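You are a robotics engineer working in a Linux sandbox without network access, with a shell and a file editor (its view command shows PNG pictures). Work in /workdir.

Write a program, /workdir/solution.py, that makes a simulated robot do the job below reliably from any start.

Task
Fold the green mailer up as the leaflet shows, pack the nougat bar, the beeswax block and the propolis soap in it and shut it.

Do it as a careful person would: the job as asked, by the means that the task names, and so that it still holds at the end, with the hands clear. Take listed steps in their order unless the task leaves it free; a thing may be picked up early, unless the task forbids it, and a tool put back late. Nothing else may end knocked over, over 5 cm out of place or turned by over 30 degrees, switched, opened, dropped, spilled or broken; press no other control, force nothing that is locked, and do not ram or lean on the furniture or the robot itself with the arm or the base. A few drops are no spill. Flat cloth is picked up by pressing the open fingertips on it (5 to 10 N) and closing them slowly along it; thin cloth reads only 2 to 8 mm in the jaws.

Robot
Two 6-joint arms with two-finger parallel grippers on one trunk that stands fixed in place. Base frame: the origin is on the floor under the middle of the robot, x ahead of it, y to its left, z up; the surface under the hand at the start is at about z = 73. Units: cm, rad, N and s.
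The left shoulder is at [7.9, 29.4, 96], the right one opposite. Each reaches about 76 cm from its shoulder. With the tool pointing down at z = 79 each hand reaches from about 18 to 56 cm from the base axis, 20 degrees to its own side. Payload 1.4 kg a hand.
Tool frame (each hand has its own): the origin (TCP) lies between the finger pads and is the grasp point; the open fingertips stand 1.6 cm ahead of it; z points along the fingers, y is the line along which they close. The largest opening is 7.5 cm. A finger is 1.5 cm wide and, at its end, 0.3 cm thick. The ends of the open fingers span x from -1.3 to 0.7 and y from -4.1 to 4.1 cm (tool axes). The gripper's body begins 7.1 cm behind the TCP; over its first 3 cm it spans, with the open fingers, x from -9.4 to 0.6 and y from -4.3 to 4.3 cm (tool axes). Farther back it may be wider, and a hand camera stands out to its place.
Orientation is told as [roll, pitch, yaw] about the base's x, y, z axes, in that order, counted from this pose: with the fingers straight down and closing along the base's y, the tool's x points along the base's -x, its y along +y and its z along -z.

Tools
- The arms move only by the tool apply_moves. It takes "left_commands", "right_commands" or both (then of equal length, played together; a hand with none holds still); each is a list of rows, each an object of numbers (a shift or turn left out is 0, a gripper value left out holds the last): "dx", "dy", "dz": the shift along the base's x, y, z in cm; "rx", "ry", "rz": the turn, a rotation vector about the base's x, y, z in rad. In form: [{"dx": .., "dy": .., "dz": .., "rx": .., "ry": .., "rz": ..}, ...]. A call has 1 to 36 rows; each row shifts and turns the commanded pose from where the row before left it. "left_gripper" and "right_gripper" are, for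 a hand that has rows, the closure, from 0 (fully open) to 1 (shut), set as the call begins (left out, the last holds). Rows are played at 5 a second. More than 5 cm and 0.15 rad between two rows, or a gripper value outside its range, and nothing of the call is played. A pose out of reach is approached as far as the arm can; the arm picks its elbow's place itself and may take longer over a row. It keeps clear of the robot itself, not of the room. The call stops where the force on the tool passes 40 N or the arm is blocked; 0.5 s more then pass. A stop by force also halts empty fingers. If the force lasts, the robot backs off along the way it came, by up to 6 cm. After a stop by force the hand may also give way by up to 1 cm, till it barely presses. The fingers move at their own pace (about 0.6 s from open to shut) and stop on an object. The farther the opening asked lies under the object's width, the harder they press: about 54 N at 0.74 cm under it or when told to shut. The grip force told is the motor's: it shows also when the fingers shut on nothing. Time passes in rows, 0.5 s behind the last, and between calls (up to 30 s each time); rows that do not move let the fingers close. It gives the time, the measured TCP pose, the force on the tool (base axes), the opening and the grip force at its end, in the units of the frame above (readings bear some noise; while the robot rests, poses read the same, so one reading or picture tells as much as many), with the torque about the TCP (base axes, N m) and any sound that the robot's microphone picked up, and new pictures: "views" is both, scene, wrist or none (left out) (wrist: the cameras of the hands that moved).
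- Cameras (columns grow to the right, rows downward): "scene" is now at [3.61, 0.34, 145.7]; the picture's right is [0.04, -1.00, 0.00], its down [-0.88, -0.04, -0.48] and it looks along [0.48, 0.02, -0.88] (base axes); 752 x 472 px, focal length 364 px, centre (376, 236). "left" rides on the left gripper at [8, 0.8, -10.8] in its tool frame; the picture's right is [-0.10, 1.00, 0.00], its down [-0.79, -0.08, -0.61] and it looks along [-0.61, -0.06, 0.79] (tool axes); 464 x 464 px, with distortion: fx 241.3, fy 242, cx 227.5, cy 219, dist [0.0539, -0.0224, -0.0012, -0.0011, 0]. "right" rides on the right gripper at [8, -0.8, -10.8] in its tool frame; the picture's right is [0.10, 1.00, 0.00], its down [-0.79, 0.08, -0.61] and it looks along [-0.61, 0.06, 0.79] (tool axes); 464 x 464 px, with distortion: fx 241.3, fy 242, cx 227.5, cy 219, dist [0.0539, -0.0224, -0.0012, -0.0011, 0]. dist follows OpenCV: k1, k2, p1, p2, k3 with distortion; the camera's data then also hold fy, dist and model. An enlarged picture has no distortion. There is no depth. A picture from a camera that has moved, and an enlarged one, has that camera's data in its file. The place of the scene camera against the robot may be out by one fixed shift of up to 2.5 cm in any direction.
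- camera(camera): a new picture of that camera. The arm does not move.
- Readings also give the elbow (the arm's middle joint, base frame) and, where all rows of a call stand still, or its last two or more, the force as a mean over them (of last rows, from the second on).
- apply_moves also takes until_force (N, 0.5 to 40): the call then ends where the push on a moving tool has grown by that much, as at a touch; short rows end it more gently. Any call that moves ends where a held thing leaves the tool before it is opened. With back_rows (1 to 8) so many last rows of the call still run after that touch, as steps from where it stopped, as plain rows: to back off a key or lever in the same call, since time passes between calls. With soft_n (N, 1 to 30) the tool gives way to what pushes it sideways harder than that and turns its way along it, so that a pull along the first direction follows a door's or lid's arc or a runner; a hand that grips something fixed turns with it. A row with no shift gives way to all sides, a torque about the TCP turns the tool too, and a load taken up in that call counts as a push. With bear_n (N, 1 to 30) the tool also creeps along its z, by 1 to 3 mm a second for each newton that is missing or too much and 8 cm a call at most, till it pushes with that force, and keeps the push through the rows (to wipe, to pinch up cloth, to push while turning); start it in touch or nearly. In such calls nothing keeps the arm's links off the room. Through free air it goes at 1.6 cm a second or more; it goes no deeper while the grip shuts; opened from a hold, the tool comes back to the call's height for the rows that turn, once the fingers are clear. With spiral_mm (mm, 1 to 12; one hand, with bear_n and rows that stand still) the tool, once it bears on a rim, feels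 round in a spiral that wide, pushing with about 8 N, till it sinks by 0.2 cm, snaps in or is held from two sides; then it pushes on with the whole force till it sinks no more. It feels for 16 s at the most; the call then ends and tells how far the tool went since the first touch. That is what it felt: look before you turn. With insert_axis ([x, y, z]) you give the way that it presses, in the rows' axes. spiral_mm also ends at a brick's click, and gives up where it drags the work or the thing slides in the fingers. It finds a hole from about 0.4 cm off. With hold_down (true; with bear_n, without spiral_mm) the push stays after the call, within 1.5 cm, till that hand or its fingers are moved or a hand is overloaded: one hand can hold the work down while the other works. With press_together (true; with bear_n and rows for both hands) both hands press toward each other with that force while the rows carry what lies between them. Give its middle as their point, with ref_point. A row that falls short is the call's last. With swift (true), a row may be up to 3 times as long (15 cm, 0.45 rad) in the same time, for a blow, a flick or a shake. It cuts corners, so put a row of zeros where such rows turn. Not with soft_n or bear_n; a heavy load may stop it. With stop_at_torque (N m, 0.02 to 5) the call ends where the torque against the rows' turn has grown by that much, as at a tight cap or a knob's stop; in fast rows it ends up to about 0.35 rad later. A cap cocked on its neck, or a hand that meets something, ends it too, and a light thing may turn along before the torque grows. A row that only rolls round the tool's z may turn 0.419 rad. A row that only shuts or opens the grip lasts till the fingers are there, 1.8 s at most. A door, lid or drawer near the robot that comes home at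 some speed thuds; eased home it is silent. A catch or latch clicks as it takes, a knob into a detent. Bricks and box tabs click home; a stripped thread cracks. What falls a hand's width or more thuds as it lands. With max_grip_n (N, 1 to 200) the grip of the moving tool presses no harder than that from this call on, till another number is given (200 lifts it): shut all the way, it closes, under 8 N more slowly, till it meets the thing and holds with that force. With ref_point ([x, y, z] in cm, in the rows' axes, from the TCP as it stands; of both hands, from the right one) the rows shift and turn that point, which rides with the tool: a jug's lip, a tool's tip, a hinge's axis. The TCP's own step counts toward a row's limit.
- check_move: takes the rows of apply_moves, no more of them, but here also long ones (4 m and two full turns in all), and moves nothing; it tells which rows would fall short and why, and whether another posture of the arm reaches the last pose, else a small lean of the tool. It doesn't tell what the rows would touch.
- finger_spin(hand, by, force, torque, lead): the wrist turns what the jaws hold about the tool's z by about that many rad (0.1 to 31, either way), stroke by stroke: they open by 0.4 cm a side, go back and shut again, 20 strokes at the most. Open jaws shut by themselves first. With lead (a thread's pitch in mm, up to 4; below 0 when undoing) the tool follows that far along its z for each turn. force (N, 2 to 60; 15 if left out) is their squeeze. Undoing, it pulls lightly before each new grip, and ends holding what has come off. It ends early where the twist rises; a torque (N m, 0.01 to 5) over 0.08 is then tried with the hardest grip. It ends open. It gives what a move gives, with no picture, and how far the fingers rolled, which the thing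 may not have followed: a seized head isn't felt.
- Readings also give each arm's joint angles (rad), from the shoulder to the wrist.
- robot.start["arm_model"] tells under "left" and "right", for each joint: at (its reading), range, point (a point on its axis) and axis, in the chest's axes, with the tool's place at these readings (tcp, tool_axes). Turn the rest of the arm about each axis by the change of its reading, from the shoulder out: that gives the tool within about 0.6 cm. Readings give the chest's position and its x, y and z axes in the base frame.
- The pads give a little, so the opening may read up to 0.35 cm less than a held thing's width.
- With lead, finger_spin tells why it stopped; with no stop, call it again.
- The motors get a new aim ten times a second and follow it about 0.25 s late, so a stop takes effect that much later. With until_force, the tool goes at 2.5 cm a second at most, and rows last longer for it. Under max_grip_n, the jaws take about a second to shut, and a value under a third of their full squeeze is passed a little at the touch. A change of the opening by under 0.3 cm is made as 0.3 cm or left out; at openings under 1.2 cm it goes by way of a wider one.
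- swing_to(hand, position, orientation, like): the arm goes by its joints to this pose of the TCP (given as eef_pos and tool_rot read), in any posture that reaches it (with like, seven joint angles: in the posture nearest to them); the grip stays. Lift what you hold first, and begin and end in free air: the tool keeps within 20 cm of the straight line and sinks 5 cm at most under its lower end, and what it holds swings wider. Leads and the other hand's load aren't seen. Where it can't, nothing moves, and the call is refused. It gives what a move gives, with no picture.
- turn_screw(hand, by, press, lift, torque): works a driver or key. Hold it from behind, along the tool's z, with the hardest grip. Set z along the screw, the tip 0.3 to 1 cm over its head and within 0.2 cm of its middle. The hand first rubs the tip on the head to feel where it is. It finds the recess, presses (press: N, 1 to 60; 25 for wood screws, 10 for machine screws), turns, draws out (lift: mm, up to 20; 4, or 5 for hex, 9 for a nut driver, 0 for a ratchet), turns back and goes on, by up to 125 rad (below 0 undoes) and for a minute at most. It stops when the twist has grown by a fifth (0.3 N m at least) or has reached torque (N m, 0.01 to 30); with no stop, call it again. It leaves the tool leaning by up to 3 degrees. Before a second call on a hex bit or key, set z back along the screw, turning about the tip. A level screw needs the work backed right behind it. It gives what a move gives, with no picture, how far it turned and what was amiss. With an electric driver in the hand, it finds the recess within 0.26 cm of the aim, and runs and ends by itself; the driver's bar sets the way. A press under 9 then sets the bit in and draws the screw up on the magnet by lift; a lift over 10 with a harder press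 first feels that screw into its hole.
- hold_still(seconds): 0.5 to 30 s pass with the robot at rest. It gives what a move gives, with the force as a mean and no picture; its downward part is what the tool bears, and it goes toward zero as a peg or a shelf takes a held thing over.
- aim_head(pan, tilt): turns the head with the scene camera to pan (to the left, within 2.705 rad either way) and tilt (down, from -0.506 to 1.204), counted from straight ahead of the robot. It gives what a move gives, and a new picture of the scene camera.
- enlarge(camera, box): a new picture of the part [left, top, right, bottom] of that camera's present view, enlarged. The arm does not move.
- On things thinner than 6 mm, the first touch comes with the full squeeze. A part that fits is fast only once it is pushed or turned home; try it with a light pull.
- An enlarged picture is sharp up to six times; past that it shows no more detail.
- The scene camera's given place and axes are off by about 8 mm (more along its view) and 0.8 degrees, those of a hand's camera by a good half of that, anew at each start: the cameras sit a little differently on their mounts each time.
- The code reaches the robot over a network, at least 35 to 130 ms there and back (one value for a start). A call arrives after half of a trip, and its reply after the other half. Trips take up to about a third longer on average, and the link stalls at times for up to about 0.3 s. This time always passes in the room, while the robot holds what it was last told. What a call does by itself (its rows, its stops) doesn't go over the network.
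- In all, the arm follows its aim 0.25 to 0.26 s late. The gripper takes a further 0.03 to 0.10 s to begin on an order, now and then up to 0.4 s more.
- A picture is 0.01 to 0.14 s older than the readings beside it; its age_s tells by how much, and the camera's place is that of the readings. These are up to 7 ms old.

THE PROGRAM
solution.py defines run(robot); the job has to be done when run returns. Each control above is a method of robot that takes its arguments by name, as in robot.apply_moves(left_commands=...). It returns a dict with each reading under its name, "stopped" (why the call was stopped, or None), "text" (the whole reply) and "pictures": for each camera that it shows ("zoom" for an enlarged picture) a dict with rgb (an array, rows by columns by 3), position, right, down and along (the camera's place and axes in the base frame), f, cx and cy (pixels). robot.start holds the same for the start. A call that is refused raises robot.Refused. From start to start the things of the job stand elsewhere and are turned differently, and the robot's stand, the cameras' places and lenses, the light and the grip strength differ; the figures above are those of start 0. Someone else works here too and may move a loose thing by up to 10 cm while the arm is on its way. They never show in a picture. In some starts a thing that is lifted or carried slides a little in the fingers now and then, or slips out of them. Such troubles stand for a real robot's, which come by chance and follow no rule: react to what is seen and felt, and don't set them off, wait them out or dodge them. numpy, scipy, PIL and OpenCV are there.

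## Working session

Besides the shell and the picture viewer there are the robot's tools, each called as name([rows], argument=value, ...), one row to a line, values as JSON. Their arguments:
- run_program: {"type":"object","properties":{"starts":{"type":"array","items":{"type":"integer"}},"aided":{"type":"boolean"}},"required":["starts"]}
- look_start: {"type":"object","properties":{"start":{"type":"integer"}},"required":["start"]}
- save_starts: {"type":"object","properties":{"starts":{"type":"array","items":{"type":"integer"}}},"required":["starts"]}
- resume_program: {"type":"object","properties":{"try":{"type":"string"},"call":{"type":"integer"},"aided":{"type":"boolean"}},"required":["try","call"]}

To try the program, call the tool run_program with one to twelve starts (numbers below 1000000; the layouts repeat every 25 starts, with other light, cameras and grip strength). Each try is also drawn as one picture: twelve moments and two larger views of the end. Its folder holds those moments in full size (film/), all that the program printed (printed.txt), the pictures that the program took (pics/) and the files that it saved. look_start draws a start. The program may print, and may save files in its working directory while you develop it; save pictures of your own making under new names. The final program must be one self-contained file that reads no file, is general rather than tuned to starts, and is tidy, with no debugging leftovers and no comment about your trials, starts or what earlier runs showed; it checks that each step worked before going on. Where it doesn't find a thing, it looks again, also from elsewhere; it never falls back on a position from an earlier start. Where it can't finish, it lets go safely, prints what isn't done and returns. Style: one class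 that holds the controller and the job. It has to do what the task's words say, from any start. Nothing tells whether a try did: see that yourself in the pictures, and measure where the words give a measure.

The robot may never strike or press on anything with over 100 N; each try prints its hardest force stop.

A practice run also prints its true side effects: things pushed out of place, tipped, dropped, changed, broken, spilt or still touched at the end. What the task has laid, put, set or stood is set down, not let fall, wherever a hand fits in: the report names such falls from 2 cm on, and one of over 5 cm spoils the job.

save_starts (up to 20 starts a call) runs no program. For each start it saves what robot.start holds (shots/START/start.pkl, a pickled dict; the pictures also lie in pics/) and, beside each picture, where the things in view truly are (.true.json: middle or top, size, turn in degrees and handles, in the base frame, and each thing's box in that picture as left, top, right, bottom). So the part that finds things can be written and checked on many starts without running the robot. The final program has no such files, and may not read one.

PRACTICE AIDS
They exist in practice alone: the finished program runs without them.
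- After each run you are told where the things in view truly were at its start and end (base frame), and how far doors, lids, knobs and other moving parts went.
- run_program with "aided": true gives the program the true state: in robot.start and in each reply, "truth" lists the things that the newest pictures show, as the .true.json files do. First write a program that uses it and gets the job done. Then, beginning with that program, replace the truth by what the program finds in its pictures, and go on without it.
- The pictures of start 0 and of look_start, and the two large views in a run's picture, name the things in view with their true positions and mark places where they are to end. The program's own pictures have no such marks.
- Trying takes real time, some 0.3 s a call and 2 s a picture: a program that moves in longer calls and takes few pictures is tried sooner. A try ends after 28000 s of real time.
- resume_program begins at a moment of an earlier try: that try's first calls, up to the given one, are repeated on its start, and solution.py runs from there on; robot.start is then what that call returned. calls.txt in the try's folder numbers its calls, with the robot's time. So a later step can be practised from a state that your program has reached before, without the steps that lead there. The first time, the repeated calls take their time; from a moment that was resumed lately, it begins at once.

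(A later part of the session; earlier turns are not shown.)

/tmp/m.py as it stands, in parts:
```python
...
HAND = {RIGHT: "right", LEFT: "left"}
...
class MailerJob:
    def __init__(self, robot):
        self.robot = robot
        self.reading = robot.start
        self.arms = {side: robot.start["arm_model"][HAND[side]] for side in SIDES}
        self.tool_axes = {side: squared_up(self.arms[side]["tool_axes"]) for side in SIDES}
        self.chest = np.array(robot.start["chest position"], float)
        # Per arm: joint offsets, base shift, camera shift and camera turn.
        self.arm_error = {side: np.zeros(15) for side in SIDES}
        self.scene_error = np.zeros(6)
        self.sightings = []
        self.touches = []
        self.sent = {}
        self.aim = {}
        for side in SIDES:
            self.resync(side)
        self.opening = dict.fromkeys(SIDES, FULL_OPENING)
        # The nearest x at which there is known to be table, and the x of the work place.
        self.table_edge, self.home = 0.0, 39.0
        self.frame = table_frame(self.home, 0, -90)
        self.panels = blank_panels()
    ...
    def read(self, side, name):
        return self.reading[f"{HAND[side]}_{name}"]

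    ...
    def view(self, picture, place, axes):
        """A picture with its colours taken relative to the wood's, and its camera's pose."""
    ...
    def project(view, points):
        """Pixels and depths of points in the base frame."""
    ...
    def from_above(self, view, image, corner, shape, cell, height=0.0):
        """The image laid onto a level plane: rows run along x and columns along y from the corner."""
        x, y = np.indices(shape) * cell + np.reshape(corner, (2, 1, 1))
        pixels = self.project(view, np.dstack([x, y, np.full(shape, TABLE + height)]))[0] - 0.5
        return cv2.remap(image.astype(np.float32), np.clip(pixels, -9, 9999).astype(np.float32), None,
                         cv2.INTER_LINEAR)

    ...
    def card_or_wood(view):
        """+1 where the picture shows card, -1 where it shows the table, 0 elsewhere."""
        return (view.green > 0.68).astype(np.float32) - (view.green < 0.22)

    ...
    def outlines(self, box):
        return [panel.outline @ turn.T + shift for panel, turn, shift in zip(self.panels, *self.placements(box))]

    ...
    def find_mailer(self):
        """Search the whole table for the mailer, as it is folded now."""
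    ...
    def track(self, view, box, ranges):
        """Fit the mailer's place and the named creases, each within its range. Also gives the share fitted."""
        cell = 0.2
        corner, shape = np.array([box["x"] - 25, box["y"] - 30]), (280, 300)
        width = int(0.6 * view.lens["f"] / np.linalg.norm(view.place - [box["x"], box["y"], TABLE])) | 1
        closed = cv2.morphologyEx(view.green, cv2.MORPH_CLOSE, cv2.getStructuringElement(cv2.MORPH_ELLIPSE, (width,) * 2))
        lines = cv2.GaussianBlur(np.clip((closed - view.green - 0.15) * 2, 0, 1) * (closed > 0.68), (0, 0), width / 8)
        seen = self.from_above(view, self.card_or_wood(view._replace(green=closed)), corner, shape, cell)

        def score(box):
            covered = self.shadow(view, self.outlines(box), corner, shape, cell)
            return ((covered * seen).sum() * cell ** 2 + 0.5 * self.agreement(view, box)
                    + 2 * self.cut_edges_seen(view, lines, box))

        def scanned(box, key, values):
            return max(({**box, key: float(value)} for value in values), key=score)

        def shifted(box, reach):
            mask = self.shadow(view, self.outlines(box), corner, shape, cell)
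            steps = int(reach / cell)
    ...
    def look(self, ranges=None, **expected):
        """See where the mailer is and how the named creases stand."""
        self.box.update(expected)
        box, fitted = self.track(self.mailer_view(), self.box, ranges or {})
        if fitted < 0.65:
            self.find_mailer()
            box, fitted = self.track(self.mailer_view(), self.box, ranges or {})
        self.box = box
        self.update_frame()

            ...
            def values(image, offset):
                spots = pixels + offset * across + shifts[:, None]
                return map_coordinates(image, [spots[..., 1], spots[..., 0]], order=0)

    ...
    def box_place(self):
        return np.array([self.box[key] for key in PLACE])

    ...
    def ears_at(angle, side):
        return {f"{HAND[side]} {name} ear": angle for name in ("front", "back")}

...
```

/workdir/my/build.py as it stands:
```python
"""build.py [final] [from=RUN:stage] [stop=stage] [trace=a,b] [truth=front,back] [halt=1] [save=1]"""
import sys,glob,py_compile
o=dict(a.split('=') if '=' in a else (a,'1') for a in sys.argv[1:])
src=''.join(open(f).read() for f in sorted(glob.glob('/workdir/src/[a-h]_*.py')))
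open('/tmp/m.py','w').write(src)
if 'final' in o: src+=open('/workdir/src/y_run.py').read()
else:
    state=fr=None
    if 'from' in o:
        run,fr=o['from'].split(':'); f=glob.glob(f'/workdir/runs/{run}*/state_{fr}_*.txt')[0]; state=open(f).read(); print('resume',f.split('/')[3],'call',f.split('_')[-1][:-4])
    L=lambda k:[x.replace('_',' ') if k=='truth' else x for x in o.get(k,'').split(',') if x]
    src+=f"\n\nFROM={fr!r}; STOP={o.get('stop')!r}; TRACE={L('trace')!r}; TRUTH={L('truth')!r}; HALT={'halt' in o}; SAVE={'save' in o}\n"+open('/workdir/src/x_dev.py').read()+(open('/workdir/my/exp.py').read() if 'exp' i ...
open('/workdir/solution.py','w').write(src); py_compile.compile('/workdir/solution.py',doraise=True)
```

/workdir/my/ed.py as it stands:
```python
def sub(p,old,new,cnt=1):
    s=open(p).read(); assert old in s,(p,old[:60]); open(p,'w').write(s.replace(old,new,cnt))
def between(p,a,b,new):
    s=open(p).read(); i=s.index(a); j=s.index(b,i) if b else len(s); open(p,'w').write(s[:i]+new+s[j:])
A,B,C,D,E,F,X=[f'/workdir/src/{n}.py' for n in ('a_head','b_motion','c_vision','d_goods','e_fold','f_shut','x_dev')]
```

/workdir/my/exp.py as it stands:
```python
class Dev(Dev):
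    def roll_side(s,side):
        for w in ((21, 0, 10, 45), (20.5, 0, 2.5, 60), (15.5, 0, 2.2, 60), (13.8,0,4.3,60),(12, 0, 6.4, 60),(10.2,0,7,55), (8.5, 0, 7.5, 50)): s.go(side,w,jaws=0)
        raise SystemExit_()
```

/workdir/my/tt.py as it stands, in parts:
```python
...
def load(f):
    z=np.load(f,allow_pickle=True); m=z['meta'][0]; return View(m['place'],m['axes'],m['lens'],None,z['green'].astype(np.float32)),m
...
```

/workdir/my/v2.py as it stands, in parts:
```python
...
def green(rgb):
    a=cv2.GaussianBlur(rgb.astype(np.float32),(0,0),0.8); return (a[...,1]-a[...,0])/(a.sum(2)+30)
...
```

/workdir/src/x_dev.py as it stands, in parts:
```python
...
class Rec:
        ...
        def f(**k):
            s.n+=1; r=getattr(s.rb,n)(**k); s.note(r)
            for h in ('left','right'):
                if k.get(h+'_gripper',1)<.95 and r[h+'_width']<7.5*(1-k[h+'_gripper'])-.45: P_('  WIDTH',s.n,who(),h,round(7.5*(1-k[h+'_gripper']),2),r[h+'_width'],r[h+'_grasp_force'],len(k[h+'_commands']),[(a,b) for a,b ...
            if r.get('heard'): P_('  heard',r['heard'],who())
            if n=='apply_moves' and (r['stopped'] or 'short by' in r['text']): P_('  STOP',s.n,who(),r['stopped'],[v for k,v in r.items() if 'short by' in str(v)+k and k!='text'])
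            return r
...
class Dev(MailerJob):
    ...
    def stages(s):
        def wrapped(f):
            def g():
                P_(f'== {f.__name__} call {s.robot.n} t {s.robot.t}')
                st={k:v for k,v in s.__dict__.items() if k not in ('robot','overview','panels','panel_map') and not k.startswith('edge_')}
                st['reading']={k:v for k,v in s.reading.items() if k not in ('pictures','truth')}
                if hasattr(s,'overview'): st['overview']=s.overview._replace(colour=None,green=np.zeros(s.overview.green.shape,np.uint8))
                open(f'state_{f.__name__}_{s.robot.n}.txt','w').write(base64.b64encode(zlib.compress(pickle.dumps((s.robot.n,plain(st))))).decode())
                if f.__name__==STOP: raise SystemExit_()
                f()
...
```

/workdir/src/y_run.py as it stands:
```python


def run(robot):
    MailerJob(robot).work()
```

```bash
cd /workdir && for s in 100 124 107 118; do echo "## $s"; sed -n '/== lay_side/,/== recal/p' runs/103_start$s/log.txt | cut -c1-120 | grep -v STOP | head -18; done; sed -n 225,242p src/c_vision.py
```

```text
## 100
== lay_sideways call 64 t 83.3
 L67 drag_blank:1055 [33.3,2.0,-113.4] 0.99 d[0.1,0.6,0.6]
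 L75 drag_blank:1066 [37.7,0.2,-126.8] 0.75 d[0.2,0.5,14.2]
 L78 drag_blank:1055 [37.6,0.3,-141.2] 0.99 d[0.1,0.6,-0.2]
 LET GO 78 Failure('the mailer has moved')
 L85 repeat:1690 [37.6,0.3,-141.2] 0.99 d[0.1,0.6,-0.2]
 L88 drag_blank:1055 [37.7,0.3,-141.2] 0.99 d[0.2,0.6,-0.2]
 L96 drag_blank:1066 [36.5,-0.9,-155.5] 0.74 d[-2.1,0.0,16.5]
 L99 drag_blank:1055 [38.8,-0.3,-171.5] 0.99 d[0.2,0.6,0.5]
 LET GO 99 Failure('the mailer has moved')
 L106 repeat:1690 [38.8,-0.4,-171.5] 0.99 d[0.2,0.5,0.5]
 L109 drag_blank:1055 [38.8,-0.4,-171.5] 1.00 d[0.2,0.5,0.5]
 L117 drag_blank:1066 [38.7,-0.1,-178.6] 0.99 d[0.2,0.5,0.4]
== recalibrate call 117 t 144.4
## 124
== lay_sideways call 78 t 84.1
 L81 drag_blank:1055 [33.5,-2.0,-110.7] 0.99 d[0.1,-0.3,0.3]
 L89 drag_blank:1066 [38.0,-0.4,-125.4] 0.74 d[0.2,-0.3,14.6]
 L92 drag_blank:1055 [37.9,-0.3,-140.0] 0.99 d[0.1,-0.2,0.0]
 LET GO 92 Failure('the mailer has moved')
 L99 repeat:1690 [37.9,-0.3,-140.0] 0.99 d[0.1,-0.2,0.0]
 L102 drag_blank:1055 [37.9,-0.3,-140.0] 0.99 d[0.1,-0.2,0.0]
 L110 drag_blank:1066 [40.1,-1.8,-153.0] 0.78 d[0.3,-0.2,12.0]
 L113 drag_blank:1055 [40.0,-1.8,-165.1] 0.99 d[0.2,-0.2,-0.1]
 LET GO 113 Failure('the mailer has moved')
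 L120 repeat:1690 [40.0,-1.8,-165.1] 1.00 d[0.2,-0.2,-0.1]
 L123 drag_blank:1055 [40.0,-1.8,-165.1] 1.00 d[0.2,-0.2,-0.1]
 L131 drag_blank:1066 [39.0,-0.9,-175.6] 1.00 d[0.2,-0.2,0.4]
== recalibrate call 131 t 143.9
## 107
== lay_sideways call 54 t 63.9
 L57 drag_blank:1055 [56.5,11.2,112.7] 0.99 d[0.9,-0.5,-1.3]
 L69 drag_blank:1066 [43.8,3.3,146.5] 0.99 d[0.7,-0.4,-0.5]
 L72 drag_blank:1055 [43.8,3.3,146.5] 0.99 d[0.7,-0.4,-0.5]
 L80 drag_blank:1066 [41.7,-1.4,164.1] 0.99 d[0.6,-0.4,-0.9]
 L83 drag_blank:1055 [41.7,-1.4,164.1] 0.99 d[0.6,-0.4,-0.9]
 LET GO 87 Failure('a move was stopped (stopped in row 3 (left hand): the force on the tool passed its limit at 42 N (th
 L94 repeat:1690 [43.1,-0.3,172.0] 0.99 d[0.6,-0.4,-1.0]
 L97 drag_blank:1055 [43.1,-0.3,172.0] 0.99 d[0.6,-0.4,-1.0]
 L105 drag_blank:1066 [43.2,-0.2,174.6] 1.00 d[0.7,-0.4,-0.4]
 L108 drag_blank:1055 [43.1,-0.2,174.6] 0.99 d[0.6,-0.4,-0.4]
 L116 drag_blank:1066 [43.0,-0.1,174.8] 0.99 d[0.6,-0.4,-1.2]
 L119 drag_blank:1055 [43.0,-0.1,174.8] 0.99 d[0.6,-0.4,-1.2]
 L127 drag_blank:1066 [42.9,-0.1,175.1] 0.99 d[0.6,-0.4,-0.9]
 L130 drag_blank:1055 [42.9,-0.0,175.1] 0.99 d[0.6,-0.3,-0.9]
 L138 drag_blank:1066 [42.8,0.0,175.3] 0.99 d[0.6,-0.4,-0.7]
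 L141 drag_blank:1055 [42.8,0.0,175.3] 0.99 d[0.6,-0.4,-0.7]
 L149 drag_blank:1066 [42.8,0.1,175.5] 1.00 d[0.7,-0.3,-0.5]
## 118
== lay_sideways call 64 t 86.2
 L67 drag_blank:1055 [48.3,-4.6,9.3] 0.99 d[0.5,0.8,0.3]
 LET GO 75 Failure('a hand did not get where it should')
 L83 repeat:1690 [44.7,-0.0,17.9] 0.74 d[5.3,1.3,15.9]
 L86 drag_blank:1055 [39.8,-0.6,2.8] 1.00 d[0.4,0.7,0.8]
 LET GO 86 Failure('the mailer has moved')
 L93 repeat:1690 [39.8,-0.6,2.8] 0.99 d[0.4,0.7,0.8]
 L96 drag_blank:1055 [39.8,-0.6,2.7] 0.99 d[0.4,0.7,0.7]
 L104 drag_blank:1066 [39.8,-0.6,2.5] 0.99 d[0.5,0.7,0.5]
 L107 drag_blank:1055 [39.8,-0.6,2.6] 1.00 d[0.5,0.7,0.6]
 L115 drag_blank:1066 [39.7,-0.6,2.5] 1.00 d[0.4,0.7,0.5]
 L118 drag_blank:1055 [39.7,-0.6,2.5] 1.00 d[0.4,0.7,0.5]
 L126 drag_blank:1066 [39.7,-0.6,2.4] 1.00 d[0.4,0.7,0.4]
== recalibrate call 126 t 161.0
                change = -np.linalg.solve(slopes.T * weight @ slopes + np.diag(spread ** -2.0), slopes.T * weight @ start)
            box = {**box, **{key: box[key] + by for key, by in zip(keys, change)}}
        return box

    def find_mailer(self):
        """Search the whole table for the mailer, as it is folded now."""
        view = self.scene_view()
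        start = {**self.box, "x": 40.0, "y": 0.0}
        box, share = self.search_mailer(view, start, range(-180, 180, 5), (15, -35), (110, 140), 0.5)
        if share < 0.4:
            raise Failure("the mailer is not to be seen")
        self.box = self.refine(view, box, ["x", "y", "yaw"], (1.5, 1.0, 0.6))

    def mailer_view(self):
        corners = np.vstack(self.outlines(self.box))
        pixels = self.project(self.overview, corners)[0]
        return self.scene_view(pixels.min(0) - 16, pixels.max(0) + 16)
```

```bash
cd /workdir && for s in 100 103 105 118 124; do echo "## $s"; sed -n '/== lock_s/,/== pack/p' runs/103_start$s/log.txt | cut -c1-170 | head -14; done
```

```text
## 100
== lock_sides call 257 t 365.0
 L267 carry:1216 [38.9,0.1,-90.2] 0.97 d[-0.1,0.6,-0.2]
 L272 take_front_wall:1234 [39.4,0.1,-90.3] 0.96 d[-0.0,0.6,0.7]
 L280 square_walls:1346 [39.4,0.1,-90.2] 0.98 d[-0.1,0.5,-0.2] F=73 B=84 Lfe(90/83) Lo(41/23) Rbe(70/98)
 L297 square_walls:1355 [39.2,0.2,-86.6] 0.97 d[-0.0,0.5,-0.6] F=90/88 B=83/86 Lo(41/24)
 LET GO 370 Failure('the right side wall did not click')
END 376 537.8 5
Lfe=67 Lbe=71 Lo=23 Lt=1 Li=1 Lw=0 Rfe=85 Rbe=96 Ro=52 Rt=37 Ri=72
## 103
== lock_sides call 266 t 389.0
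 L271 take_front_wall:1234 [39.7,0.1,-87.9] 1.00 d[-0.5,0.3,0.1] t1
 L279 square_walls:1346 [39.6,0.1,-89.1] 0.98 d[-0.6,0.2,-0.1] F=73 B=87 Lo(40/24) Rbe(70/96)
 L296 square_walls:1355 [39.3,0.4,-87.3] 0.95 d[-0.7,0.3,-0.3] t1 F=93/92 B=86/88 Lo(40/25)
 LET GO 369 Failure('the right side wall did not click')
END 375 547.1 5
Lfe=74 Lbe=72 Lo=25 Lt=1 Li=1 Lw=0 Rfe=73 Rbe=70 Ro=14 Rt=36 Ri=61
## 105
== lock_sides call 259 t 357.6
 L264 take_front_wall:1234 [38.7,-0.1,-89.7] 0.94 d[-0.9,0.0,0.3]
 L272 square_walls:1346 [38.9,-0.1,-91.1] 0.88 d[-0.9,-0.0,-0.1] F=73 B=75/86 Lo(40/27) Rbe(65/97)
 L288 square_walls:1355 [38.9,-0.9,-91.2] 0.89 d[-1.0,-0.9,-0.2] t2 F=89/91 B=65/87 Lo(40/27)
 LET GO 288 Failure('the walls do not stand upright')
 L295 repeat:1690 [38.5,0.2,-90.3] 0.95 d[-0.8,0.0,-0.3] F=72 B=66 Lfe=75/75 Lbe=65/65 Lo=27/27 Rfe=75/75 Rbe=65/65 Ro=30/30
 L300 take_front_wall:1234 [38.5,0.1,-90.2] 0.93 d[-0.9,-0.0,-0.2]
 L308 square_walls:1346 [38.6,0.1,-91.4] 0.88 d[-0.8,-0.0,-0.4] F=73 B=74/86 Rbe(65/97)
 L324 square_walls:1355 [38.8,-0.0,-90.5] 0.91 d[-0.9,-0.2,-0.5] t2 F=91/91 B=64/87
 LET GO 324 Failure('the walls do not stand upright')
 L331 repeat:1690 [39.0,0.4,-89.6] 0.94 d[-0.5,-0.0,-0.6] F=64 B=69 Lfe=76/75 Lbe=65/65 Lo=22/27 Rfe=76/75 Rbe=65/65 Ro=26/30
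 L336 take_front_wall:1234 [39.2,0.3,-89.0] 0.91 d[-0.6,0.1,1.0] t2
 L344 square_walls:1346 [38.8,0.6,-92.4] 0.91 d[-0.8,0.2,0.6] F=72 B=74/82 Rbe(65/94)
 L360 square_walls:1355 [38.7,0.6,-92.5] 0.91 d[-0.9,-0.1,-0.5] t2 F=90/91 B=59/84
## 118
== lock_sides call 278 t 405.2
 L283 take_front_wall:1234 [37.4,-0.7,-92.1] 1.00 d[0.1,0.6,0.9]
 L291 square_walls:1346 [37.6,-1.1,-95.2] 0.97 d[0.1,0.5,0.8] F=73 B=84/86 Lfe(90/76) Lbe(90/75) Lo(39/10) Rbe(70/94)
  STOP 299 right_wall:1323 None ["row 3 (row 3: the arm would meet the robot's body; short by 1.0 cm and 0.07 rad)"]
  STOP 300 right_wall:1323 stopped in row 2 (right hand): the force on the tool passed its limit at 46 N (the readings are from after the stop) (hand on the robot's body)
 LET GO 300 Failure('a hand did not get where it should')
 L307 repeat:1690 [37.7,-1.0,-93.8] 0.99 d[0.6,0.6,0.2] F=72 B=68 Lfe=73/74 Lbe=67 Lo=10/18 Rfe=70/74 Rbe=69/70 Ro=28/30
 L312 take_front_wall:1234 [38.3,-1.1,-94.7] 0.98 d[0.6,0.6,0.3] t1 Lo(10/18)
 L319 raise_side:1278 [38.9,-1.4,-95.2] 0.95 d[0.4,0.7,0.8] t1 B(68/61) Lo=40/39
 L323 fold:1303 [38.7,-1.5,-95.4] 0.99 d[0.2,0.5,0.6] F=73 B=59 Lfe=74/74 Lbe=65/65 Lo=39/38 Rfe=75/74 Rbe=70/70 Ro=31/31
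 L328 take_front_wall:1234 [39.0,-1.6,-95.7] 0.99 d[0.2,0.6,1.3] t1
 L336 square_walls:1346 [39.0,-1.8,-96.9] 0.98 d[0.1,0.5,1.1] F=73 B=84 Lfe(90/81) Lbe(90/82) Lo(39/27) Rbe(70/96)
 L353 square_walls:1355 [39.1,-1.8,-96.4] 0.98 d[0.2,0.6,0.6] t1 F=91/91 B=86/87 Lo(39/27)
  heard click push_tab_home:1390
## 124
== lock_sides call 273 t 362.8
 L278 take_front_wall:1234 [40.2,-0.3,-90.8] 0.99 d[0.2,-0.1,0.2]
 L286 square_walls:1346 [40.2,-0.3,-91.8] 0.98 d[0.1,-0.1,0.2] F=70 B=86 Lfe(90/81) Lbe(90/82) Lo(39/18) Rbe(69/97)
 L302 square_walls:1355 [40.1,-0.1,-91.9] 0.95 d[0.1,-0.0,0.1] t1 F=91/91 B=87/89 Lo(39/20)
  heard click push_tab_home:1390
 L320 lock_sides:1417 [40.2,0.2,-89.8] 0.93 d[0.1,-0.1,1.2]
  heard click push_tab_home:1390
 L345 lock_sides:1423 [40.8,0.3,-90.1] 0.99 d[0.2,-0.1,-0.1] L=-17
== pack_goods call 345 t 466.2
```

```bash
cd /workdir && sed -n '/== fold_ends/,/== lock_s/p' runs/103_start105/log.txt | cut -c1-150 | head -24; echo; sed -n '/== crease/,$p' runs/103_start118/log.txt | cut -c1-150 | head -16; grep cal runs/103_start1{05,07,18}/log.txt | grep touch | cut -c6-200 | awk 'NR%2==0' | head -8
```

```text
== fold_ends call 138 t 158.8
 L143 fold_front_wall:1126 [37.9,-0.0,-1.7] 0.99 d[-0.9,-0.0,0.3]
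 L162 fold_front_wall:1139 [37.8,-0.0,-2.0] 0.99 d[-1.0,-0.0,0.0] F=73/73 B=13/13
 L170 fold_back_wall:1153 [37.8,-0.0,-2.0] 0.99 d[-1.0,-0.0,0.0] B=13/13
 L180 fold_back_wall:1164 [37.7,0.1,-2.2] 0.99 d[-1.0,-0.0,-0.2] F=73/73 B=65/66 L=-14/-14
== face_front call 180 t 224.2
 L188 turn_box:1200 [38.4,0.0,-54.4] 0.95 d[-0.7,0.1,0.6]
 L196 turn_box:1200 [38.4,-0.2,-89.9] 0.92 d[-0.7,0.0,0.1]
 L198 face_front:1206 [38.3,-0.2,-90.0] 0.95 d[-0.8,-0.0,-0.0] F=71 B=64 L=-15
== fold_ears_and_sides call 198 t 256.0
 L203 take_front_wall:1234 [38.4,-0.3,-89.8] 0.94 d[-0.8,-0.1,0.2]
 L213 fold_ears:1263 [38.7,0.2,-88.5] 0.94 d[-0.9,-0.1,0.5] B=60/60 Rfe=76/75 Rbe=66/65
 L217 fold:1303 [38.6,0.2,-88.9] 0.95 d[-0.9,-0.0,0.1] F=74 B=59 Lfe=-2/-4 Lbe=-1/-1 Lo=1/1 Rfe=75/75 Rbe=66/65 Ro=1/1
 L222 take_front_wall:1234 [38.4,0.3,-89.0] 0.94 d[-0.9,0.0,0.0]
 L232 fold_ears:1263 [38.7,-0.0,-90.1] 0.94 d[-0.9,-0.0,-0.1] B=58/59 Lfe=75/75 Lbe=66
 L239 raise_side:1278 [38.7,0.2,-90.7] 0.94 d[-0.8,-0.0,0.3] t1 Lo=41/40
 L243 fold:1303 [38.6,0.1,-90.7] 0.95 d[-0.9,0.0,0.3] F=74 B=58 Lfe=75/75 Lbe=65/65 Lo=40/40 Rfe=75/75 Rbe=65/65 Ro=2/1
 L248 take_front_wall:1234 [38.6,0.0,-90.6] 0.94 d[-0.9,0.0,0.4]
 L255 raise_side:1278 [38.7,0.1,-89.9] 0.94 d[-0.9,-0.0,0.1] Ro=41/40
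 L259 fold:1303 [38.7,0.1,-90.0] 0.95 d[-0.9,-0.0,0.0] F=73 B=58 Lfe=75/75 Lbe=66/65 Lo=40/40 Rfe=75/75 Rbe=65/65 Ro=40/40
== lock_sides call 259 t 357.6

== crease_lid call 473 t 691.4
 L498 fold_lid_parts:1540 [38.5,-0.1,-89.7] 0.83 d[0.2,0.6,1.3] L=-9 T=50 Lt(90/82) Li(90/97) Lw=69/69 Rt(90/81) Ri(90/98) Rw=70/69
== shut_lid call 498 t 745.4
 L501 lower_lid:1584 [38.5,-0.1,-89.7] 0.84 d[0.2,0.6,1.3] Lt(90/82) Li(90/97) Rt(90/81) Ri(90/98)
 L507 lower_lid:1590 [44.3,-0.5,-89.8] 0.88 d[6.0,0.1,0.2] L(49/2) T(68/50) Lt(90/82) Li(90/97) Lw(90/72) Rt(90/81) Rw(90/73)
  STOP 520 tuck_flap:1622 stopped in row 2 (right hand): the force on the tool passed its limit at 40 N (the readings are from after the stop); the co
 LET GO 520 Failure('a move was stopped (stopped in row 2 (right hand): the force on the tool passed its limit at 40 N (the readings are from after th
 L530 look_from_side:1557 [45.2,-0.1,-99.9] 0.77 d[4.9,0.5,1.1] T(92/50) Lw(90/72) Rt(90/81) Ri(90/98) Rw(90/73)
  side d[4.9,0.5,1.1] L=41 T=92/50 Lw(90/72) Rt(90/81) Ri(90/98) Rw(90/73)
 L533 lower_lid:1584 [45.2,0.0,-99.7] 0.76 d[4.9,0.6,1.3] L(41/9) T(92/50) Lw(90/72) Rt(90/81) Ri(90/98) Rw(90/73)
 L537 lower_lid:1590 [47.9,0.8,-105.8] 0.80 d[5.8,0.7,1.2] L(49/7) T(68/50) Lw(90/72) Rt(90/81) Rw(90/73)
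  STOP 540 tuck_flap:1612 None ['row 16 (row 16: joint 4 at its end (1 is at the shoulder); short by 0.2 cm and 0.052 rad)']
  STOP 541 tuck_flap:1612 None ['row 1 (row 1: joint 4 at its end (1 is at the shoulder); short by 1.6 cm and 0.087 rad)']
 LET GO 541 Failure('a hand did not get where it should')
  STOP 546 withdraw:1661 None ['row 1 (row 1: joint 4 at its end (1 is at the shoulder); short by 1.8 cm and 0.0 rad)']
  STOP 547 withdraw:1661 None ['row 1 (row 1: joint 4 at its end (1 is at the shoulder); short by 2.0 cm and 0.035 rad)']
103_start105/log.txt: cal 11 1.7s [-0.1,-0.6,0.6,0.5,0.9,-1.7] [-0.0,-1.0,0.3,4.3,1.4,2.4] touch [0.06,0.11,0.08,0.1]
103_start118/log.txt: cal 13 0.5s [1.3,-0.1,-0.5,-3.6,1.3,-0.3] [-0.9,-0.5,0.1,2.8,1.6,-0.0] touch []
```

```bash
cd /workdir && sed -n 1,224p src/c_vision.py
```

```text
    # ---------------------------------------------------------------- cameras

    def view(self, picture, place, axes):
        """A picture with its colours taken relative to the wood's, and its camera's pose."""
        rgb = cv2.GaussianBlur(picture["rgb"].astype(np.float32), (0, 0), 0.7) + 6
        colour = np.dstack([np.log(rgb[..., 1] / rgb[..., 0]), np.log(rgb[..., 2] / rgb[..., 1]),
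                            np.log(rgb.mean(2))])
        woody = (colour[..., 0] < -0.25) & (colour[..., 1] < -0.3)
        colour -= np.median(colour[woody], 0) if woody.mean() > 0.05 else np.float32([-0.4, -0.56, 4.6])
        lens = {key: value for key, value in picture.items() if key in ("f", "fy", "cx", "cy", "dist")}
        return View(place, axes, lens, colour, colour[..., 0] / CARD_COLOUR)

    @staticmethod
    def given_pose(picture):
        axes = squared_up([picture["right"], picture["down"], picture["along"]])
        return np.array(picture["position"], float), axes

    def scene_camera(self, given, error):
        return given[0] + error[:3], rotation(error[3:]) @ given[1]

    def hand_camera(self, side, given, error):
        """The true pose of a hand's camera from the joint readings and its given place on the tool."""
        joints, mount, mount_axes = given
        place, axes, _ = self.forward(side, joints + error[:6])
        return place + error[6:9] + axes @ (mount + error[9:12]), axes @ rotation(error[12:]) @ mount_axes

    def scene_view(self, top_left=None, bottom_right=None):
        """The head camera's picture, or an enlargement that holds a part of it."""
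        if top_left is None:
            picture = self.robot.camera(camera="scene")["pictures"]["scene"]
        else:
            size = np.array(self.overview.green.shape[::-1])
            half = size / 2 * min(1, ((bottom_right - top_left) / size).max())
            middle = np.clip((top_left + bottom_right) / 2, half, size - half)
            box = [int(edge) for edge in (*(middle - half), *(middle + half))]
            picture = self.robot.enlarge(camera="scene", box=box)["pictures"]["zoom"]
        self.scene_given = self.given_pose(picture)
        view = self.view(picture, *self.scene_camera(self.scene_given, self.scene_error))
        if top_left is None:
            self.overview = view
        return view

    def hand_view(self, side):
        """A hand camera's picture, and the readings that its pose follows from."""
        picture = self.robot.camera(camera=HAND[side])["pictures"][HAND[side]]
        tool, (place, axes) = self.read_pose(side), self.given_pose(picture)
        given = self.joints(side), tool.axes.T @ (place - tool.place), tool.axes.T @ axes
        return self.view(picture, *self.hand_camera(side, given, self.arm_error[side])), given

    @staticmethod
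    def project(view, points):
        """Pixels and depths of points in the base frame."""
        lens, local = view.lens, (points - view.place) @ view.axes
        depth = np.maximum(local[..., 2], 1e-3)
        x, y = local[..., 0] / depth, local[..., 1] / depth
        if "dist" in lens:
            k1, k2, p1, p2 = lens["dist"][:4]
            r2 = np.minimum(x * x + y * y, 2.5)
            radial = 1 + k1 * r2 + k2 * r2 * r2
            x, y = (x * radial + 2 * p1 * x * y + p2 * (r2 + 2 * x * x),
                    y * radial + p1 * (r2 + 2 * y * y) + 2 * p2 * x * y)
        return np.stack([x * lens["f"] + lens["cx"], y * lens.get("fy", lens["f"]) + lens["cy"]], -1), depth

    @staticmethod
    def pixel_values(image, pixels):
        return map_coordinates(image, [pixels[..., 1] - 0.5, pixels[..., 0] - 0.5], order=1, cval=0.5)

    def from_above(self, view, image, corner, shape, cell, height=0.0):
        """The image laid onto a level plane: rows run along x and columns along y from the corner."""
        x, y = np.indices(shape) * cell + np.reshape(corner, (2, 1, 1))
        pixels = self.project(view, np.dstack([x, y, np.full(shape, TABLE + height)]))[0] - 0.5
        return cv2.remap(image.astype(np.float32), np.clip(pixels, -9, 9999).astype(np.float32), None,
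                         cv2.INTER_LINEAR)

    @staticmethod
    def shadow(view, polygons, corner, shape, cell, height=0.0):
        """What the polygons hide of such a plane."""
        mask = np.zeros(shape, np.uint8)
        for polygon in polygons:
            rays = polygon - view.place
            spots = view.place[:2] + rays[:, :2] * ((TABLE + height - view.place[2]) / np.minimum(rays[:, 2:], -0.5))
            cv2.fillPoly(mask, [np.int32((spots - corner)[:, ::-1] / cell * 16)], 1, cv2.LINE_8, 4)
        return mask.astype(np.float32)

    @staticmethod
    def card_or_wood(view):
        """+1 where the picture shows card, -1 where it shows the table, 0 elsewhere."""
        return (view.green > 0.68).astype(np.float32) - (view.green < 0.22)

    # ---------------------------------------------------- model of the mailer

    def sample_blank(self):
        """A map of which panel lies where on the blank, and points along all panel edges."""
        self.panel_map = np.full((500, 500), -1, np.int16)
        for index, panel in enumerate(self.panels):
            cv2.fillPoly(self.panel_map, [np.int32(np.round(panel.outline[:, 1::-1] * 10 + 250))], index)
        points, normals, owners = [], [], []
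        for index, panel in enumerate(self.panels):
            for start, end in zip(panel.outline, np.roll(panel.outline, -1, 0)):
                count = int(np.linalg.norm(end - start) / 0.45)
                points += [start + (end - start) * (k + 0.5) / count for k in range(count)]
                normals += [np.cross(unit(end - start), UP)] * count
                owners += [index] * count
        self.edge_points, self.edge_normals, self.edge_owners = map(np.array, (points, normals, owners))
        beyond = self.panel_under(self.edge_points + 0.15 * self.edge_normals)
        parents = [panel.parent for panel in self.panels]
        names = [panel.name for panel in self.panels]
        self.edge_is_cut = np.array([
            other < 0 or (parents[other] != names[own] and parents[own] != names[other])
            for own, other in zip(self.edge_owners, beyond)])

    def panel_under(self, flat):
        cells = np.clip(np.round(flat[..., :2] * 10 + 250), 0, 499).astype(int)
        return self.panel_map[cells[..., 0], cells[..., 1]]

    def placements(self, box):
        """For each panel the turn and shift that take it from the flat blank to the base frame."""
        placed = {}
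        for panel in self.panels:
            if panel.parent is None:
                placed[panel.name] = rotation(UP * box["yaw"] * RAD), np.array([box["x"], box["y"], TABLE + CARD / 2])
                continue
            turn, shift = placed[panel.parent]
            angle = box[panel.name] * RAD
            folded = turn @ rotation([panel.outward[1] * angle, -panel.outward[0] * angle, 0])
            placed[panel.name] = folded, shift + (turn - folded) @ panel.hinge
        return np.array([turn for turn, _ in placed.values()]), np.array([shift for _, shift in placed.values()])

    def outlines(self, box):
        return [panel.outline @ turn.T + shift for panel, turn, shift in zip(self.panels, *self.placements(box))]

    def edges(self, box, eye, chosen=slice(None), thickness=CARD):
        """The edge points on the faces turned to the eye, with their outward and lengthwise directions."""
        turns, shifts = (placed[self.edge_owners[chosen]] for placed in self.placements(box))
        points = np.einsum("nij,nj->ni", turns, self.edge_points[chosen]) + shifts
        normals = np.einsum("nij,nj->ni", turns, self.edge_normals[chosen])
        faces = turns[:, :, 2]
        facing = np.clip((unit(eye - points) * faces).sum(1, keepdims=True) * 20, -1, 1)
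        return points + faces * facing * thickness / 2, normals, np.cross(faces, normals)

    def card_on_rays(self, box, eye, points):
        """For each panel and point: how far behind the point the ray from the eye meets the panel."""
        turns, shifts = self.placements(box)
        starts = np.einsum("pji,pj->pi", turns, eye - shifts)[:, None]
        rays = (points - eye) @ turns
        share = -starts[..., 2] / np.where(np.abs(rays[..., 2]) < 1e-6, 1e-6, rays[..., 2])
        hit = self.panel_under(starts + rays * share[..., None]) == np.arange(len(turns))[:, None]
        return np.where(hit, (share - 1) * np.linalg.norm(points - eye, axis=1), np.inf)

    def visible_edges(self, view, box):
        """The edge points at which green should end in the picture: indices, pixels and normals there."""
        points, normals, lengthwise = self.edges(box, view.place)
        rays = unit(points - view.place)
        outward = unit(np.cross(lengthwise, rays))
        outward *= np.sign((outward * normals).sum(1, keepdims=True))
        behind = self.card_on_rays(box, view.place, points + 0.25 * outward)
        alone = np.isinf(behind).all(0)
        bared = self.edge_is_cut & ((normals * rays).sum(1) < -0.45) & (behind.min(0) > -0.6)
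        pixels, depth = self.project(view, points)
        inside = ((pixels > 4) & (pixels < np.array(view.green.shape[::-1]) - 4)).all(1)
        chosen = np.flatnonzero((alone | bared) & inside & (rays @ view.axes[:, 2] > 0.55))
        along = unit(self.project(view, points + 0.1 * lengthwise)[0] - pixels)
        across = along[:, ::-1] * [1, -1]
        across *= np.sign(((self.project(view, points + 0.1 * outward)[0] - pixels) * across).sum(1, keepdims=True))
        return chosen, pixels[chosen], across[chosen]

    def match_edges(self, view, box, reach, beyond):
        """Where green truly ends near each visible edge point, searched `reach` pixels each way."""
        chosen, pixels, across = self.visible_edges(view, box)
        offsets = np.arange(-reach - 2.5, reach + 2.6, 0.5)
        green = self.pixel_values(view.green, pixels[:, None] + offsets[:, None] * across[:, None])
        drop = green[:, 3:-7] - green[:, 7:-3]
        score = np.where((green[:, :-10] > 0.7) & (green[:, 10:] < beyond),
                         drop * (1 - 0.4 * np.abs(offsets[5:-5]) / reach), 0)
        found = score.max(1) > 0.15
        spots = pixels + offsets[5:-5][score.argmax(1)][:, None] * across
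        return chosen[found], spots[found], across[found]

    def agreement(self, view, box):
        """The length of the model's edges that the picture bears out."""
        _, pixels, across = self.visible_edges(view, box)
        step = across * max(1.5, 0.14 * view.lens["f"] / np.linalg.norm(view.place - [box["x"], box["y"], TABLE]))
        inside, outside = self.pixel_values(view.green, pixels - step), self.pixel_values(view.green, pixels + step)
        return 0.45 * (np.clip((inside - 0.55) / 0.3, 0, 1) * np.clip((0.6 - outside) / 0.4, 0, 1)).sum()

    def cut_edges_seen(self, view, lines, box):
        """The length of the model's cut edges that show as brown lines on the green."""
        points, normals, _ = self.edges(box, view.place, thickness=0)
        facing = self.edge_is_cut & ((normals * unit(points - view.place)).sum(1) < -0.4)
        return 0.45 * self.pixel_values(lines, self.project(view, points[facing])[0]).sum()

    def search_mailer(self, view, box, yaws, corner, shape, cell):
        """The place at which the mailer's outline best covers what is green, and the share covered."""
        seen = self.from_above(view, self.card_or_wood(view), corner, shape, cell)
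        size = int(76 / cell)
        seen = np.pad(seen, size // 2)
        origin = np.array([box["x"], box["y"]]) - size // 2 * cell
        best = (-np.inf,)
        for yaw in yaws:
            mask = self.shadow(view, self.outlines({**box, "yaw": yaw}), origin, (size, size), cell)
            rim = cv2.dilate(mask, np.ones((int(3 / cell) | 1,) * 2)) - mask
            _, score, _, (column, row) = cv2.minMaxLoc(cv2.matchTemplate(seen, mask - 0.5 * rim, cv2.TM_CCORR))
            if score > best[0]:
                best = score, corner[0] + row * cell, corner[1] + column * cell, yaw, mask.sum() + 0.5 * rim.sum()
        score, x, y, yaw, full = best
        return {**box, "x": x, "y": y, "yaw": wrap(yaw)}, score / full

    def refine(self, view, box, keys, reaches):
        """Fit the named values of the box to the edges in the picture."""
        scale = np.linalg.norm(view.place - [box["x"], box["y"], TABLE]) / view.lens["f"]
        spread = np.array([2.0 if key in ("x", "y") else 8.0 for key in keys])
        for reach in reaches:
            chosen, spots, across = self.match_edges(view, box, max(2, round(reach / scale)), 0.5)

            def misses(change):
                changed = {**box, **{key: box[key] + by for key, by in zip(keys, change)}}
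                pixels = self.project(view, self.edges(changed, view.place, chosen)[0])[0]
                return ((pixels - spots) * across).sum(1) * scale

            start = misses(np.zeros(len(keys)))
            slopes = np.array([(misses(step) - start) / step.sum() for step in np.diag(spread / 100)]).T
            change = np.zeros(len(keys))
            for _ in range(5):
                weight = 1 / (1 + ((start + slopes @ change) / (reach / 3)) ** 2) / 0.15 ** 2
```

```bash
cd /workdir && cat my/mont.py | head -20; ls runs/103_start105/pics | wc -l; grep -n "enlarge\|camera" runs/103_start105/calls.txt | awk -F: '{print NR": "$2}' | cut -c1-40 | grep -E " (272|288|264)\b"; ls runs/103_start105/pics | sed -n '100,130p' | tr '\n' ' '; head -3 runs/103_start105/calls.txt | cut -c1-200
```

```text
import sys,glob,numpy as np
from PIL import Image, ImageDraw
# usage: mont.py cols width gamma files...
cols,w,g=int(sys.argv[1]),int(sys.argv[2]),float(sys.argv[3]); fs=sys.argv[4:]
ims=[Image.open(f).convert('RGB') for f in fs]
h=int(w*min(i.height/i.width for i in ims))
M=Image.new('RGB',(cols*w,h*((len(ims)+cols-1)//cols)))
for k,(f,i) in enumerate(zip(fs,ims)):
    s=min(w/i.width,h/i.height); i=i.resize((int(i.width*s),int(i.height*s)),Image.LANCZOS)
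    i=Image.fromarray((255*(np.asarray(i)/255.)**g).astype(np.uint8))
    ImageDraw.Draw(i).text((3,3),f.split('/')[-1][:-4],fill=(255,255,0))
    M.paste(i,((k%cols)*w,(k//cols)*h))
M.save('/workdir/my/m.png')
178
65: 264 366.0 s enlarge
66: 272 380.2 s enlarge
67: 288 401.3 s enlarge
156_left.png 159_zoom.json 159_zoom.png 165_zoom.json 165_zoom.png 187_zoom.json 187_zoom.png 196_zoom.json 196_zoom.png 207_zoom.json 207_zoom.png 216_zoom.json 216_zoom.png 225_zoom.json 225_zoom.png 227_zoom.json 227_zoom.png 233_zoom.json 233_zoom.png 244_zoom.json 244_zoom.png 248_zoom.json 248_zoom.png 254_zoom.json 254_zoom.png 265_zoom.json 265_zoom.png 273_zoom.json 273_zoom.png 277_zoom.json 277_zoom.png 1 3.0 s apply_moves
2 4.3 s aim_head
3 4.3 s camera
```

```bash
cd /workdir && ls runs/103_start105/pics/*zoom.png | sed 's/.*\///' | tr '\n' ' '; grep -c enlarge runs/103_start105/calls.txt; grep enlarge runs/103_start105/calls.txt | awk '{printf $1" "}'; cat runs/103_start105/pics/277_zoom.json | head -c 600
```

```text
004_zoom.png 005_zoom.png 028_zoom.png 104_zoom.png 114_zoom.png 117_zoom.png 125_zoom.png 128_zoom.png 138_zoom.png 139_zoom.png 140_zoom.png 159_zoom.png 165_zoom.png 187_zoom.png 196_zoom.png 207_zoom.png 216_zoom.png 225_zoom.png 227_zoom.png 233_zoom.png 244_zoom.png 248_zoom.png 254_zoom.png 265_zoom.png 273_zoom.png 277_zoom.png 283_zoom.png 290_zoom.png 295_zoom.png 300_zoom.png 309_zoom.png 326_zoom.png 333_zoom.png 338_zoom.png 347_zoom.png 364_zoom.png 371_zoom.png 377_zoom.png 385_zoom.png 402_zoom.png 409_zoom.png 415_zoom.png 423_zoom.png 441_zoom.png 448_zoom.png 454_zoom.png 462_zoom.png 479_zoom.png 486_zoom.png 49
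4 5 25 90 98 101 108 111 119 120 121 138 143 162 170 180 188 196 198 203 213 217 222 232 239 243 248 255 259 264 272 288 295 300 308 324 331 336 344 360 367 372 380 397 404 409 417 433 440 {"position": [3.63, 0.02, 145.71], "right": [0.0017, -1.0, 0.0], "down": [-0.8767, -0.0015, -0.4811], "along": [0.4811, 0.0008, -0.8767], "f": 1055.8, "cx": 377.8, "cy": 313.5, "age_s": 0.106}
```

```bash
cd /workdir && python my/mont.py 3 520 0.8 runs/103_start105/pics/{300,309,326}_zoom.png
```

```text
(no output)
```

View /workdir/my/m.png

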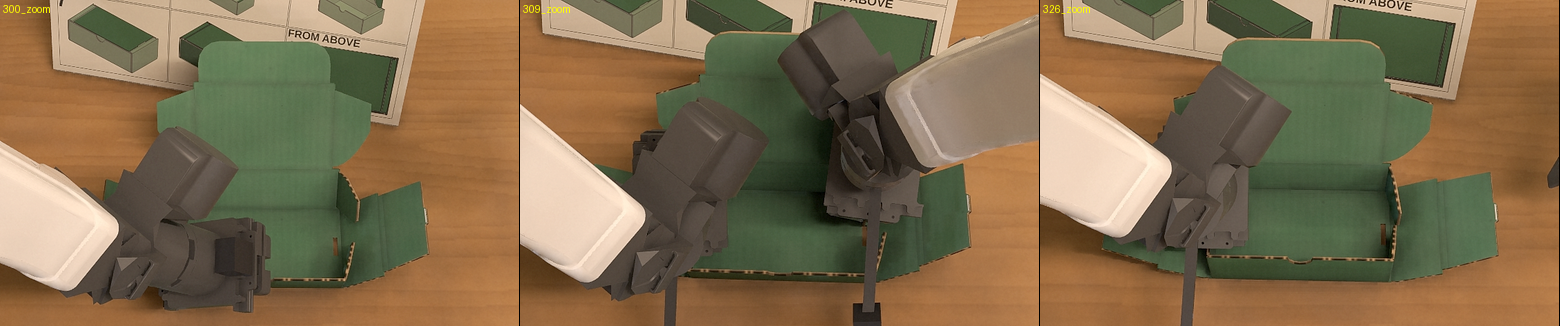

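```bash
cd /workdir && cat > /tmp/e.py <<'EOF'
exec(open('my/ed.py').read())
sub(C,'''    def mailer_view(self):''','''    def note_backdrop(self):
        """Remember where the head camera sees green that is not the mailer, such as the leaflet's drawings."""
        own = np.zeros(self.overview.green.shape, np.uint8)
        for outline in self.outlines(self.box):
            cv2.fillPoly(own, [np.int32(self.project(self.overview, outline)[0])], 1)
        foreign = (self.overview.green > 0.62) & (cv2.dilate(own, np.ones((13, 13))) == 0)
        self.backdrop = cv2.dilate(foreign.astype(np.uint8), np.ones((5, 5)))

    def mailer_view(self):''')
sub(C,'''        seen = self.from_above(view, self.card_or_wood(view._replace(green=closed)), corner, shape, cell)
''','''        seen = self.from_above(view, self.card_or_wood(view._replace(green=closed)), corner, shape, cell)
        if "dist" not in view.lens:
            foreign = self.from_above(view._replace(lens=self.overview.lens), self.backdrop, corner, shape, cell)
            seen = np.minimum(seen, 1 - foreign)
''')
sub(F,'''        self.find_mailer()
        self.table_edge''','''        self.find_mailer()
        self.note_backdrop()
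        self.table_edge''')
sub(A,'''        self.scene_error = np.zeros(6)
''','''        self.scene_error = np.zeros(6)
        self.overview = self.scene_given = None
        self.backdrop = np.zeros((1, 1), np.uint8)
''')
sub(X,"if hasattr(s,'overview'):","if s.overview:")
EOF
python /tmp/e.py && python my/build.py >/dev/null && cat runs/103_start105/pics/00[0-4]_scene.json | cut -c1-300; ls runs/103_start105/pics | head -8 | tr '\n' ' '
cat > my/off.py <<'EOF'
import sys,json,pickle,glob,numpy as np
sys.path.insert(0,'/tmp'); from m import *
from PIL import Image
def pic(f):
    p=json.load(open(f[:-4]+'.json')); p['rgb']=np.array(Image.open(f).convert('RGB')); return p
class RB:
    start=pickle.load(open(glob.glob('/workdir/shots/*/start.pkl')[0],'rb')); nxt=None
    def camera(s,camera): return {'pictures':{camera:s.nxt}}
    def enlarge(s,camera,box): return {'pictures':{'zoom':s.nxt}}
def job(run):
    rb=RB(); j=MailerJob(rb); fs=sorted(glob.glob(f'/workdir/runs/{run}/pics/*_scene.png')); rb.nxt=pic(fs[1]); j.find_mailer(); j.note_backdrop(); return j,rb
def zoom(run,call):
    calls=[int(l.split()[0]) for l in open(f'/workdir/runs/{run}/calls.txt') if 'enlarge' in l]; fs=sorted(glob.glob(f'/workdir/runs/{run}/pics/*_zoom.png'))
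    return fs[calls[-len(fs):].index(call)]
EOF
cat > /tmp/t.py <<'EOF'
exec(open('/workdir/my/off.py').read())
run='103_start105'; j,rb=job(run); print(j.box_place(), j.backdrop.sum())
keep=j.backdrop
for bd in (keep*0,keep):
  j.backdrop=bd
  for call,rng,e in ((264,{},dict(front=75,back=58)),(272,{"front": (55, 85), "back": (75, 95)},dict(front=71,back=90,**j.ears_at(90,-1))),(288,{"front": (55, 100), "back": (55, 100)},dict(front=90,back=90)),(324,{"front": (55, 100), "back": (55, 100)},dict(front=90,back=90))):
    if call==264: j.box.update(x=39.5,y=0,yaw=-90,lid=-15,**{f'{h} {k}':v for h in HAND.values() for k,v in (('front ear',75),('back ear',65),('outer',40))})
    rb.nxt=pic(zoom(run,call)); j.box.update(e); b,f=j.track(j.mailer_view(),j.box,rng); print(call,np.round([b[k] for k in ('x','y','yaw','front','back')],1),round(f,2))
EOF
python /tmp/t.py
```

```text
{"position": [1.64, 2.51, 144.62], "right": [0.3724, -0.9281, 0.0], "down": [-0.8697, -0.349, -0.349], "along": [0.3239, 0.13, -0.9371], "f": 299.7, "cx": 376.0, "cy": 236.0, "age_s": 0.081}{"position": [3.63, 0.02, 145.71], "right": [0.0018, -1.0, 0.0], "down": [-0.8767, -0.0016, -0.481], "along": 
000_left.json 000_left.png 000_right.json 000_right.png 000_scene.json 000_scene.png 002_scene.json 002_scene.png [ 28.75895722   2.59418171 -35.51377918] 13289
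264 [ 40.9  -0.1 -91.2  75.   58. ] 0.9
272 [ 40.1  -0.1 -91.3  73.2  81.1] 0.92
288 [ 40.2  -0.9 -91.6  89.7  50.7] 0.88
324 [ 40.   -0.8 -91.4  90.6  60.7] 0.88
264 [ 39.8  -0.1 -88.9  75.   58. ] 0.94
272 [ 40.1  -0.1 -91.3  73.2  81.2] 0.96
288 [ 40.2   0.2 -91.4  89.9  83.4] 0.93
324 [ 40.    0.4 -91.3  90.7  82.7] 0.93
```

```bash
cd /workdir && python my/build.py from=103_start100:lock_sides stop=pack_goods trace=right_wall,roll_side,push_tab_home truth=right_outer,right_top,right_inner,front,back,right_back_ear,right_front_ear halt
```

```text
resume 103_start100 call 257
```

resume_program(try="103_start100", call=257, aided=true)

```text
start 100: the program ran to its end; ended at 421 s after 41 calls; force stops 1, the hardest at 40 N; side effects: parcel right front ear is still touched; parcel left front ear is still touched; parcel left back ear is still touched; picture: runs/104_start100/film.png
truly, at the start (base frame, cm): green mailer middle [33.2, 1.4, 73.1], turned -114.0 degrees; nougat bar middle [45.2, 22.1, 73.8], turned -7.0 degrees; green mailer inside top [33.6, 1.3, 73.3], turned -114.0 degrees; beeswax block middle [60.1, 24.6, 73.8], turned -47.0 degrees; propolis soap middle [29.1, -28.7, 73.9], turned -76.0 degrees; green mailer left front ear middle [30.9, 13.3, 73.1], turned to -0.0 degrees (shut 90.0, open 0.0); green mailer left outer wall middle [37.5, 11.3, 73.1], turned to -0.0 degrees (shut 90.0, open 0.0); green mailer left wall top middle [38.6, 13.8, 73.1], turned to -0.0 degrees (shut 90.0, open 0.0); green mailer right wall top middle [27.8, -10.9, 73.1], turned to -0.0 degrees (shut 90.0, open 0.0); green mailer right outer wall middle [28.9, -8.4, 73.1], turned to -0.0 degrees (shut 90.0, open 0.0); green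 mailer left inner wall middle [39.7, 16.2, 73.1], turned to 0.0 degrees (shut 90.0, open 0.0); green mailer front wall middle [26.8, 4.3, 73.1], turned to 0.0 degrees (shut 90.0, open 0.0); green mailer right inner wall middle [26.7, -13.3, 73.1], turned to 0.0 degrees (shut 90.0, open 0.0); green mailer right front ear middle [22.9, -4.9, 73.1], turned to -0.0 degrees (shut 90.0, open 0.0); green mailer right back ear middle [35.5, -10.5, 73.1], turned to 0.0 degrees (shut 90.0, open 0.0); green mailer left back ear middle [43.5, 7.8, 73.1], turned to 0.0 degrees (shut 90.0, open 0.0)
truly, at the end (base frame, cm): green mailer middle [39.1, -0.2, 73.2], turned -86.0 degrees; nougat bar middle [40.1, 48.2, 73.8], turned -15.0 degrees; green mailer inside top [39.5, -0.1, 73.3], turned -86.0 degrees; beeswax block middle [40.0, 36.2, 73.8], turned -15.0 degrees; propolis soap middle [39.8, -37.0, 73.9], turned -165.0 degrees; green mailer right front ear middle [37.1, -8.2, 75.3], turned to 93.8 degrees (shut 90.0, open 0.0); green mailer left back ear middle [41.4, 8.1, 75.5], turned to 87.5 degrees (shut 90.0, open 0.0); green mailer left outer wall middle [38.4, 10.4, 74.1], turned to 22.9 degrees (shut 90.0, open 0.0); green mailer left front ear middle [36.0, 7.7, 75.3], turned to 86.8 degrees (shut 90.0, open 0.0); green mailer right outer wall middle [39.9, -10.4, 74.6], turned to 36.6 degrees (shut 90.0, open 0.0); green mailer left wall top middle [38.2, 12.9, 75.2], turned to 1.2 degrees (shut 90.0, open 0.0); green mailer right wall top middle [40.0, -12.6, 76.2], turned to 1.3 degrees (shut 90.0, open 0.0); green mailer right back ear middle [42.6, -8.3, 75.5], turned to 78.8 degrees (shut 90.0, open 0.0); green mailer left inner wall middle [38.0, 15.3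, 76.3], turned to 1.3 degrees (shut 90.0, open 0.0); green mailer right inner wall middle [40.2, -14.7, 77.9], turned to 1.3 degrees (shut 90.0, open 0.0); green mailer front wall middle [34.6, -0.5, 75.5], turned to 93.1 degrees (shut 90.0, open 0.0)
truly, parts that move: green mailer left front ear turns from 90 (shut) to 0 (open) degrees: -0 at the start, -15.6 to 143.3 on the way, 86.8 at the end; green mailer left outer wall turns from 90 (shut) to 0 (open) degrees: -0 at the start, -0 to 86.9 on the way, 22.9 at the end; green mailer left wall top turns from 90 (shut) to 0 (open) degrees: -0 at the start, -0 to 8.7 on the way, 1.2 at the end; green mailer right wall top turns from 90 (shut) to 0 (open) degrees: -0 at the start, -0 to 8.6 on the way, 1.3 at the end; green mailer right outer wall turns from 90 (shut) to 0 (open) degrees: -0 at the start, -0 to 87.3 on the way, 36.6 at the end; green mailer left inner wall turns from 90 (shut) to 0 (open) degrees: 0 at the start, 0 to 7.5 on the way, 1.3 at the end; green mailer front wall turns from 90 (shut) to 0 (open) degrees: 0 at the start, 0 to 142.7 on the way, 93.1 at the end; green mailer right inner wall turns from 90 (shut) to 0 (open) degrees: 0 at the start, 0 to 7.4 on the way, 1.3 at the end
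trying again: a move was stopped (stopped in row 9 (right hand): the force on the tool passed its limit at 40 N (the readings are from after the stop); the commanded pose is now the measured one)
```

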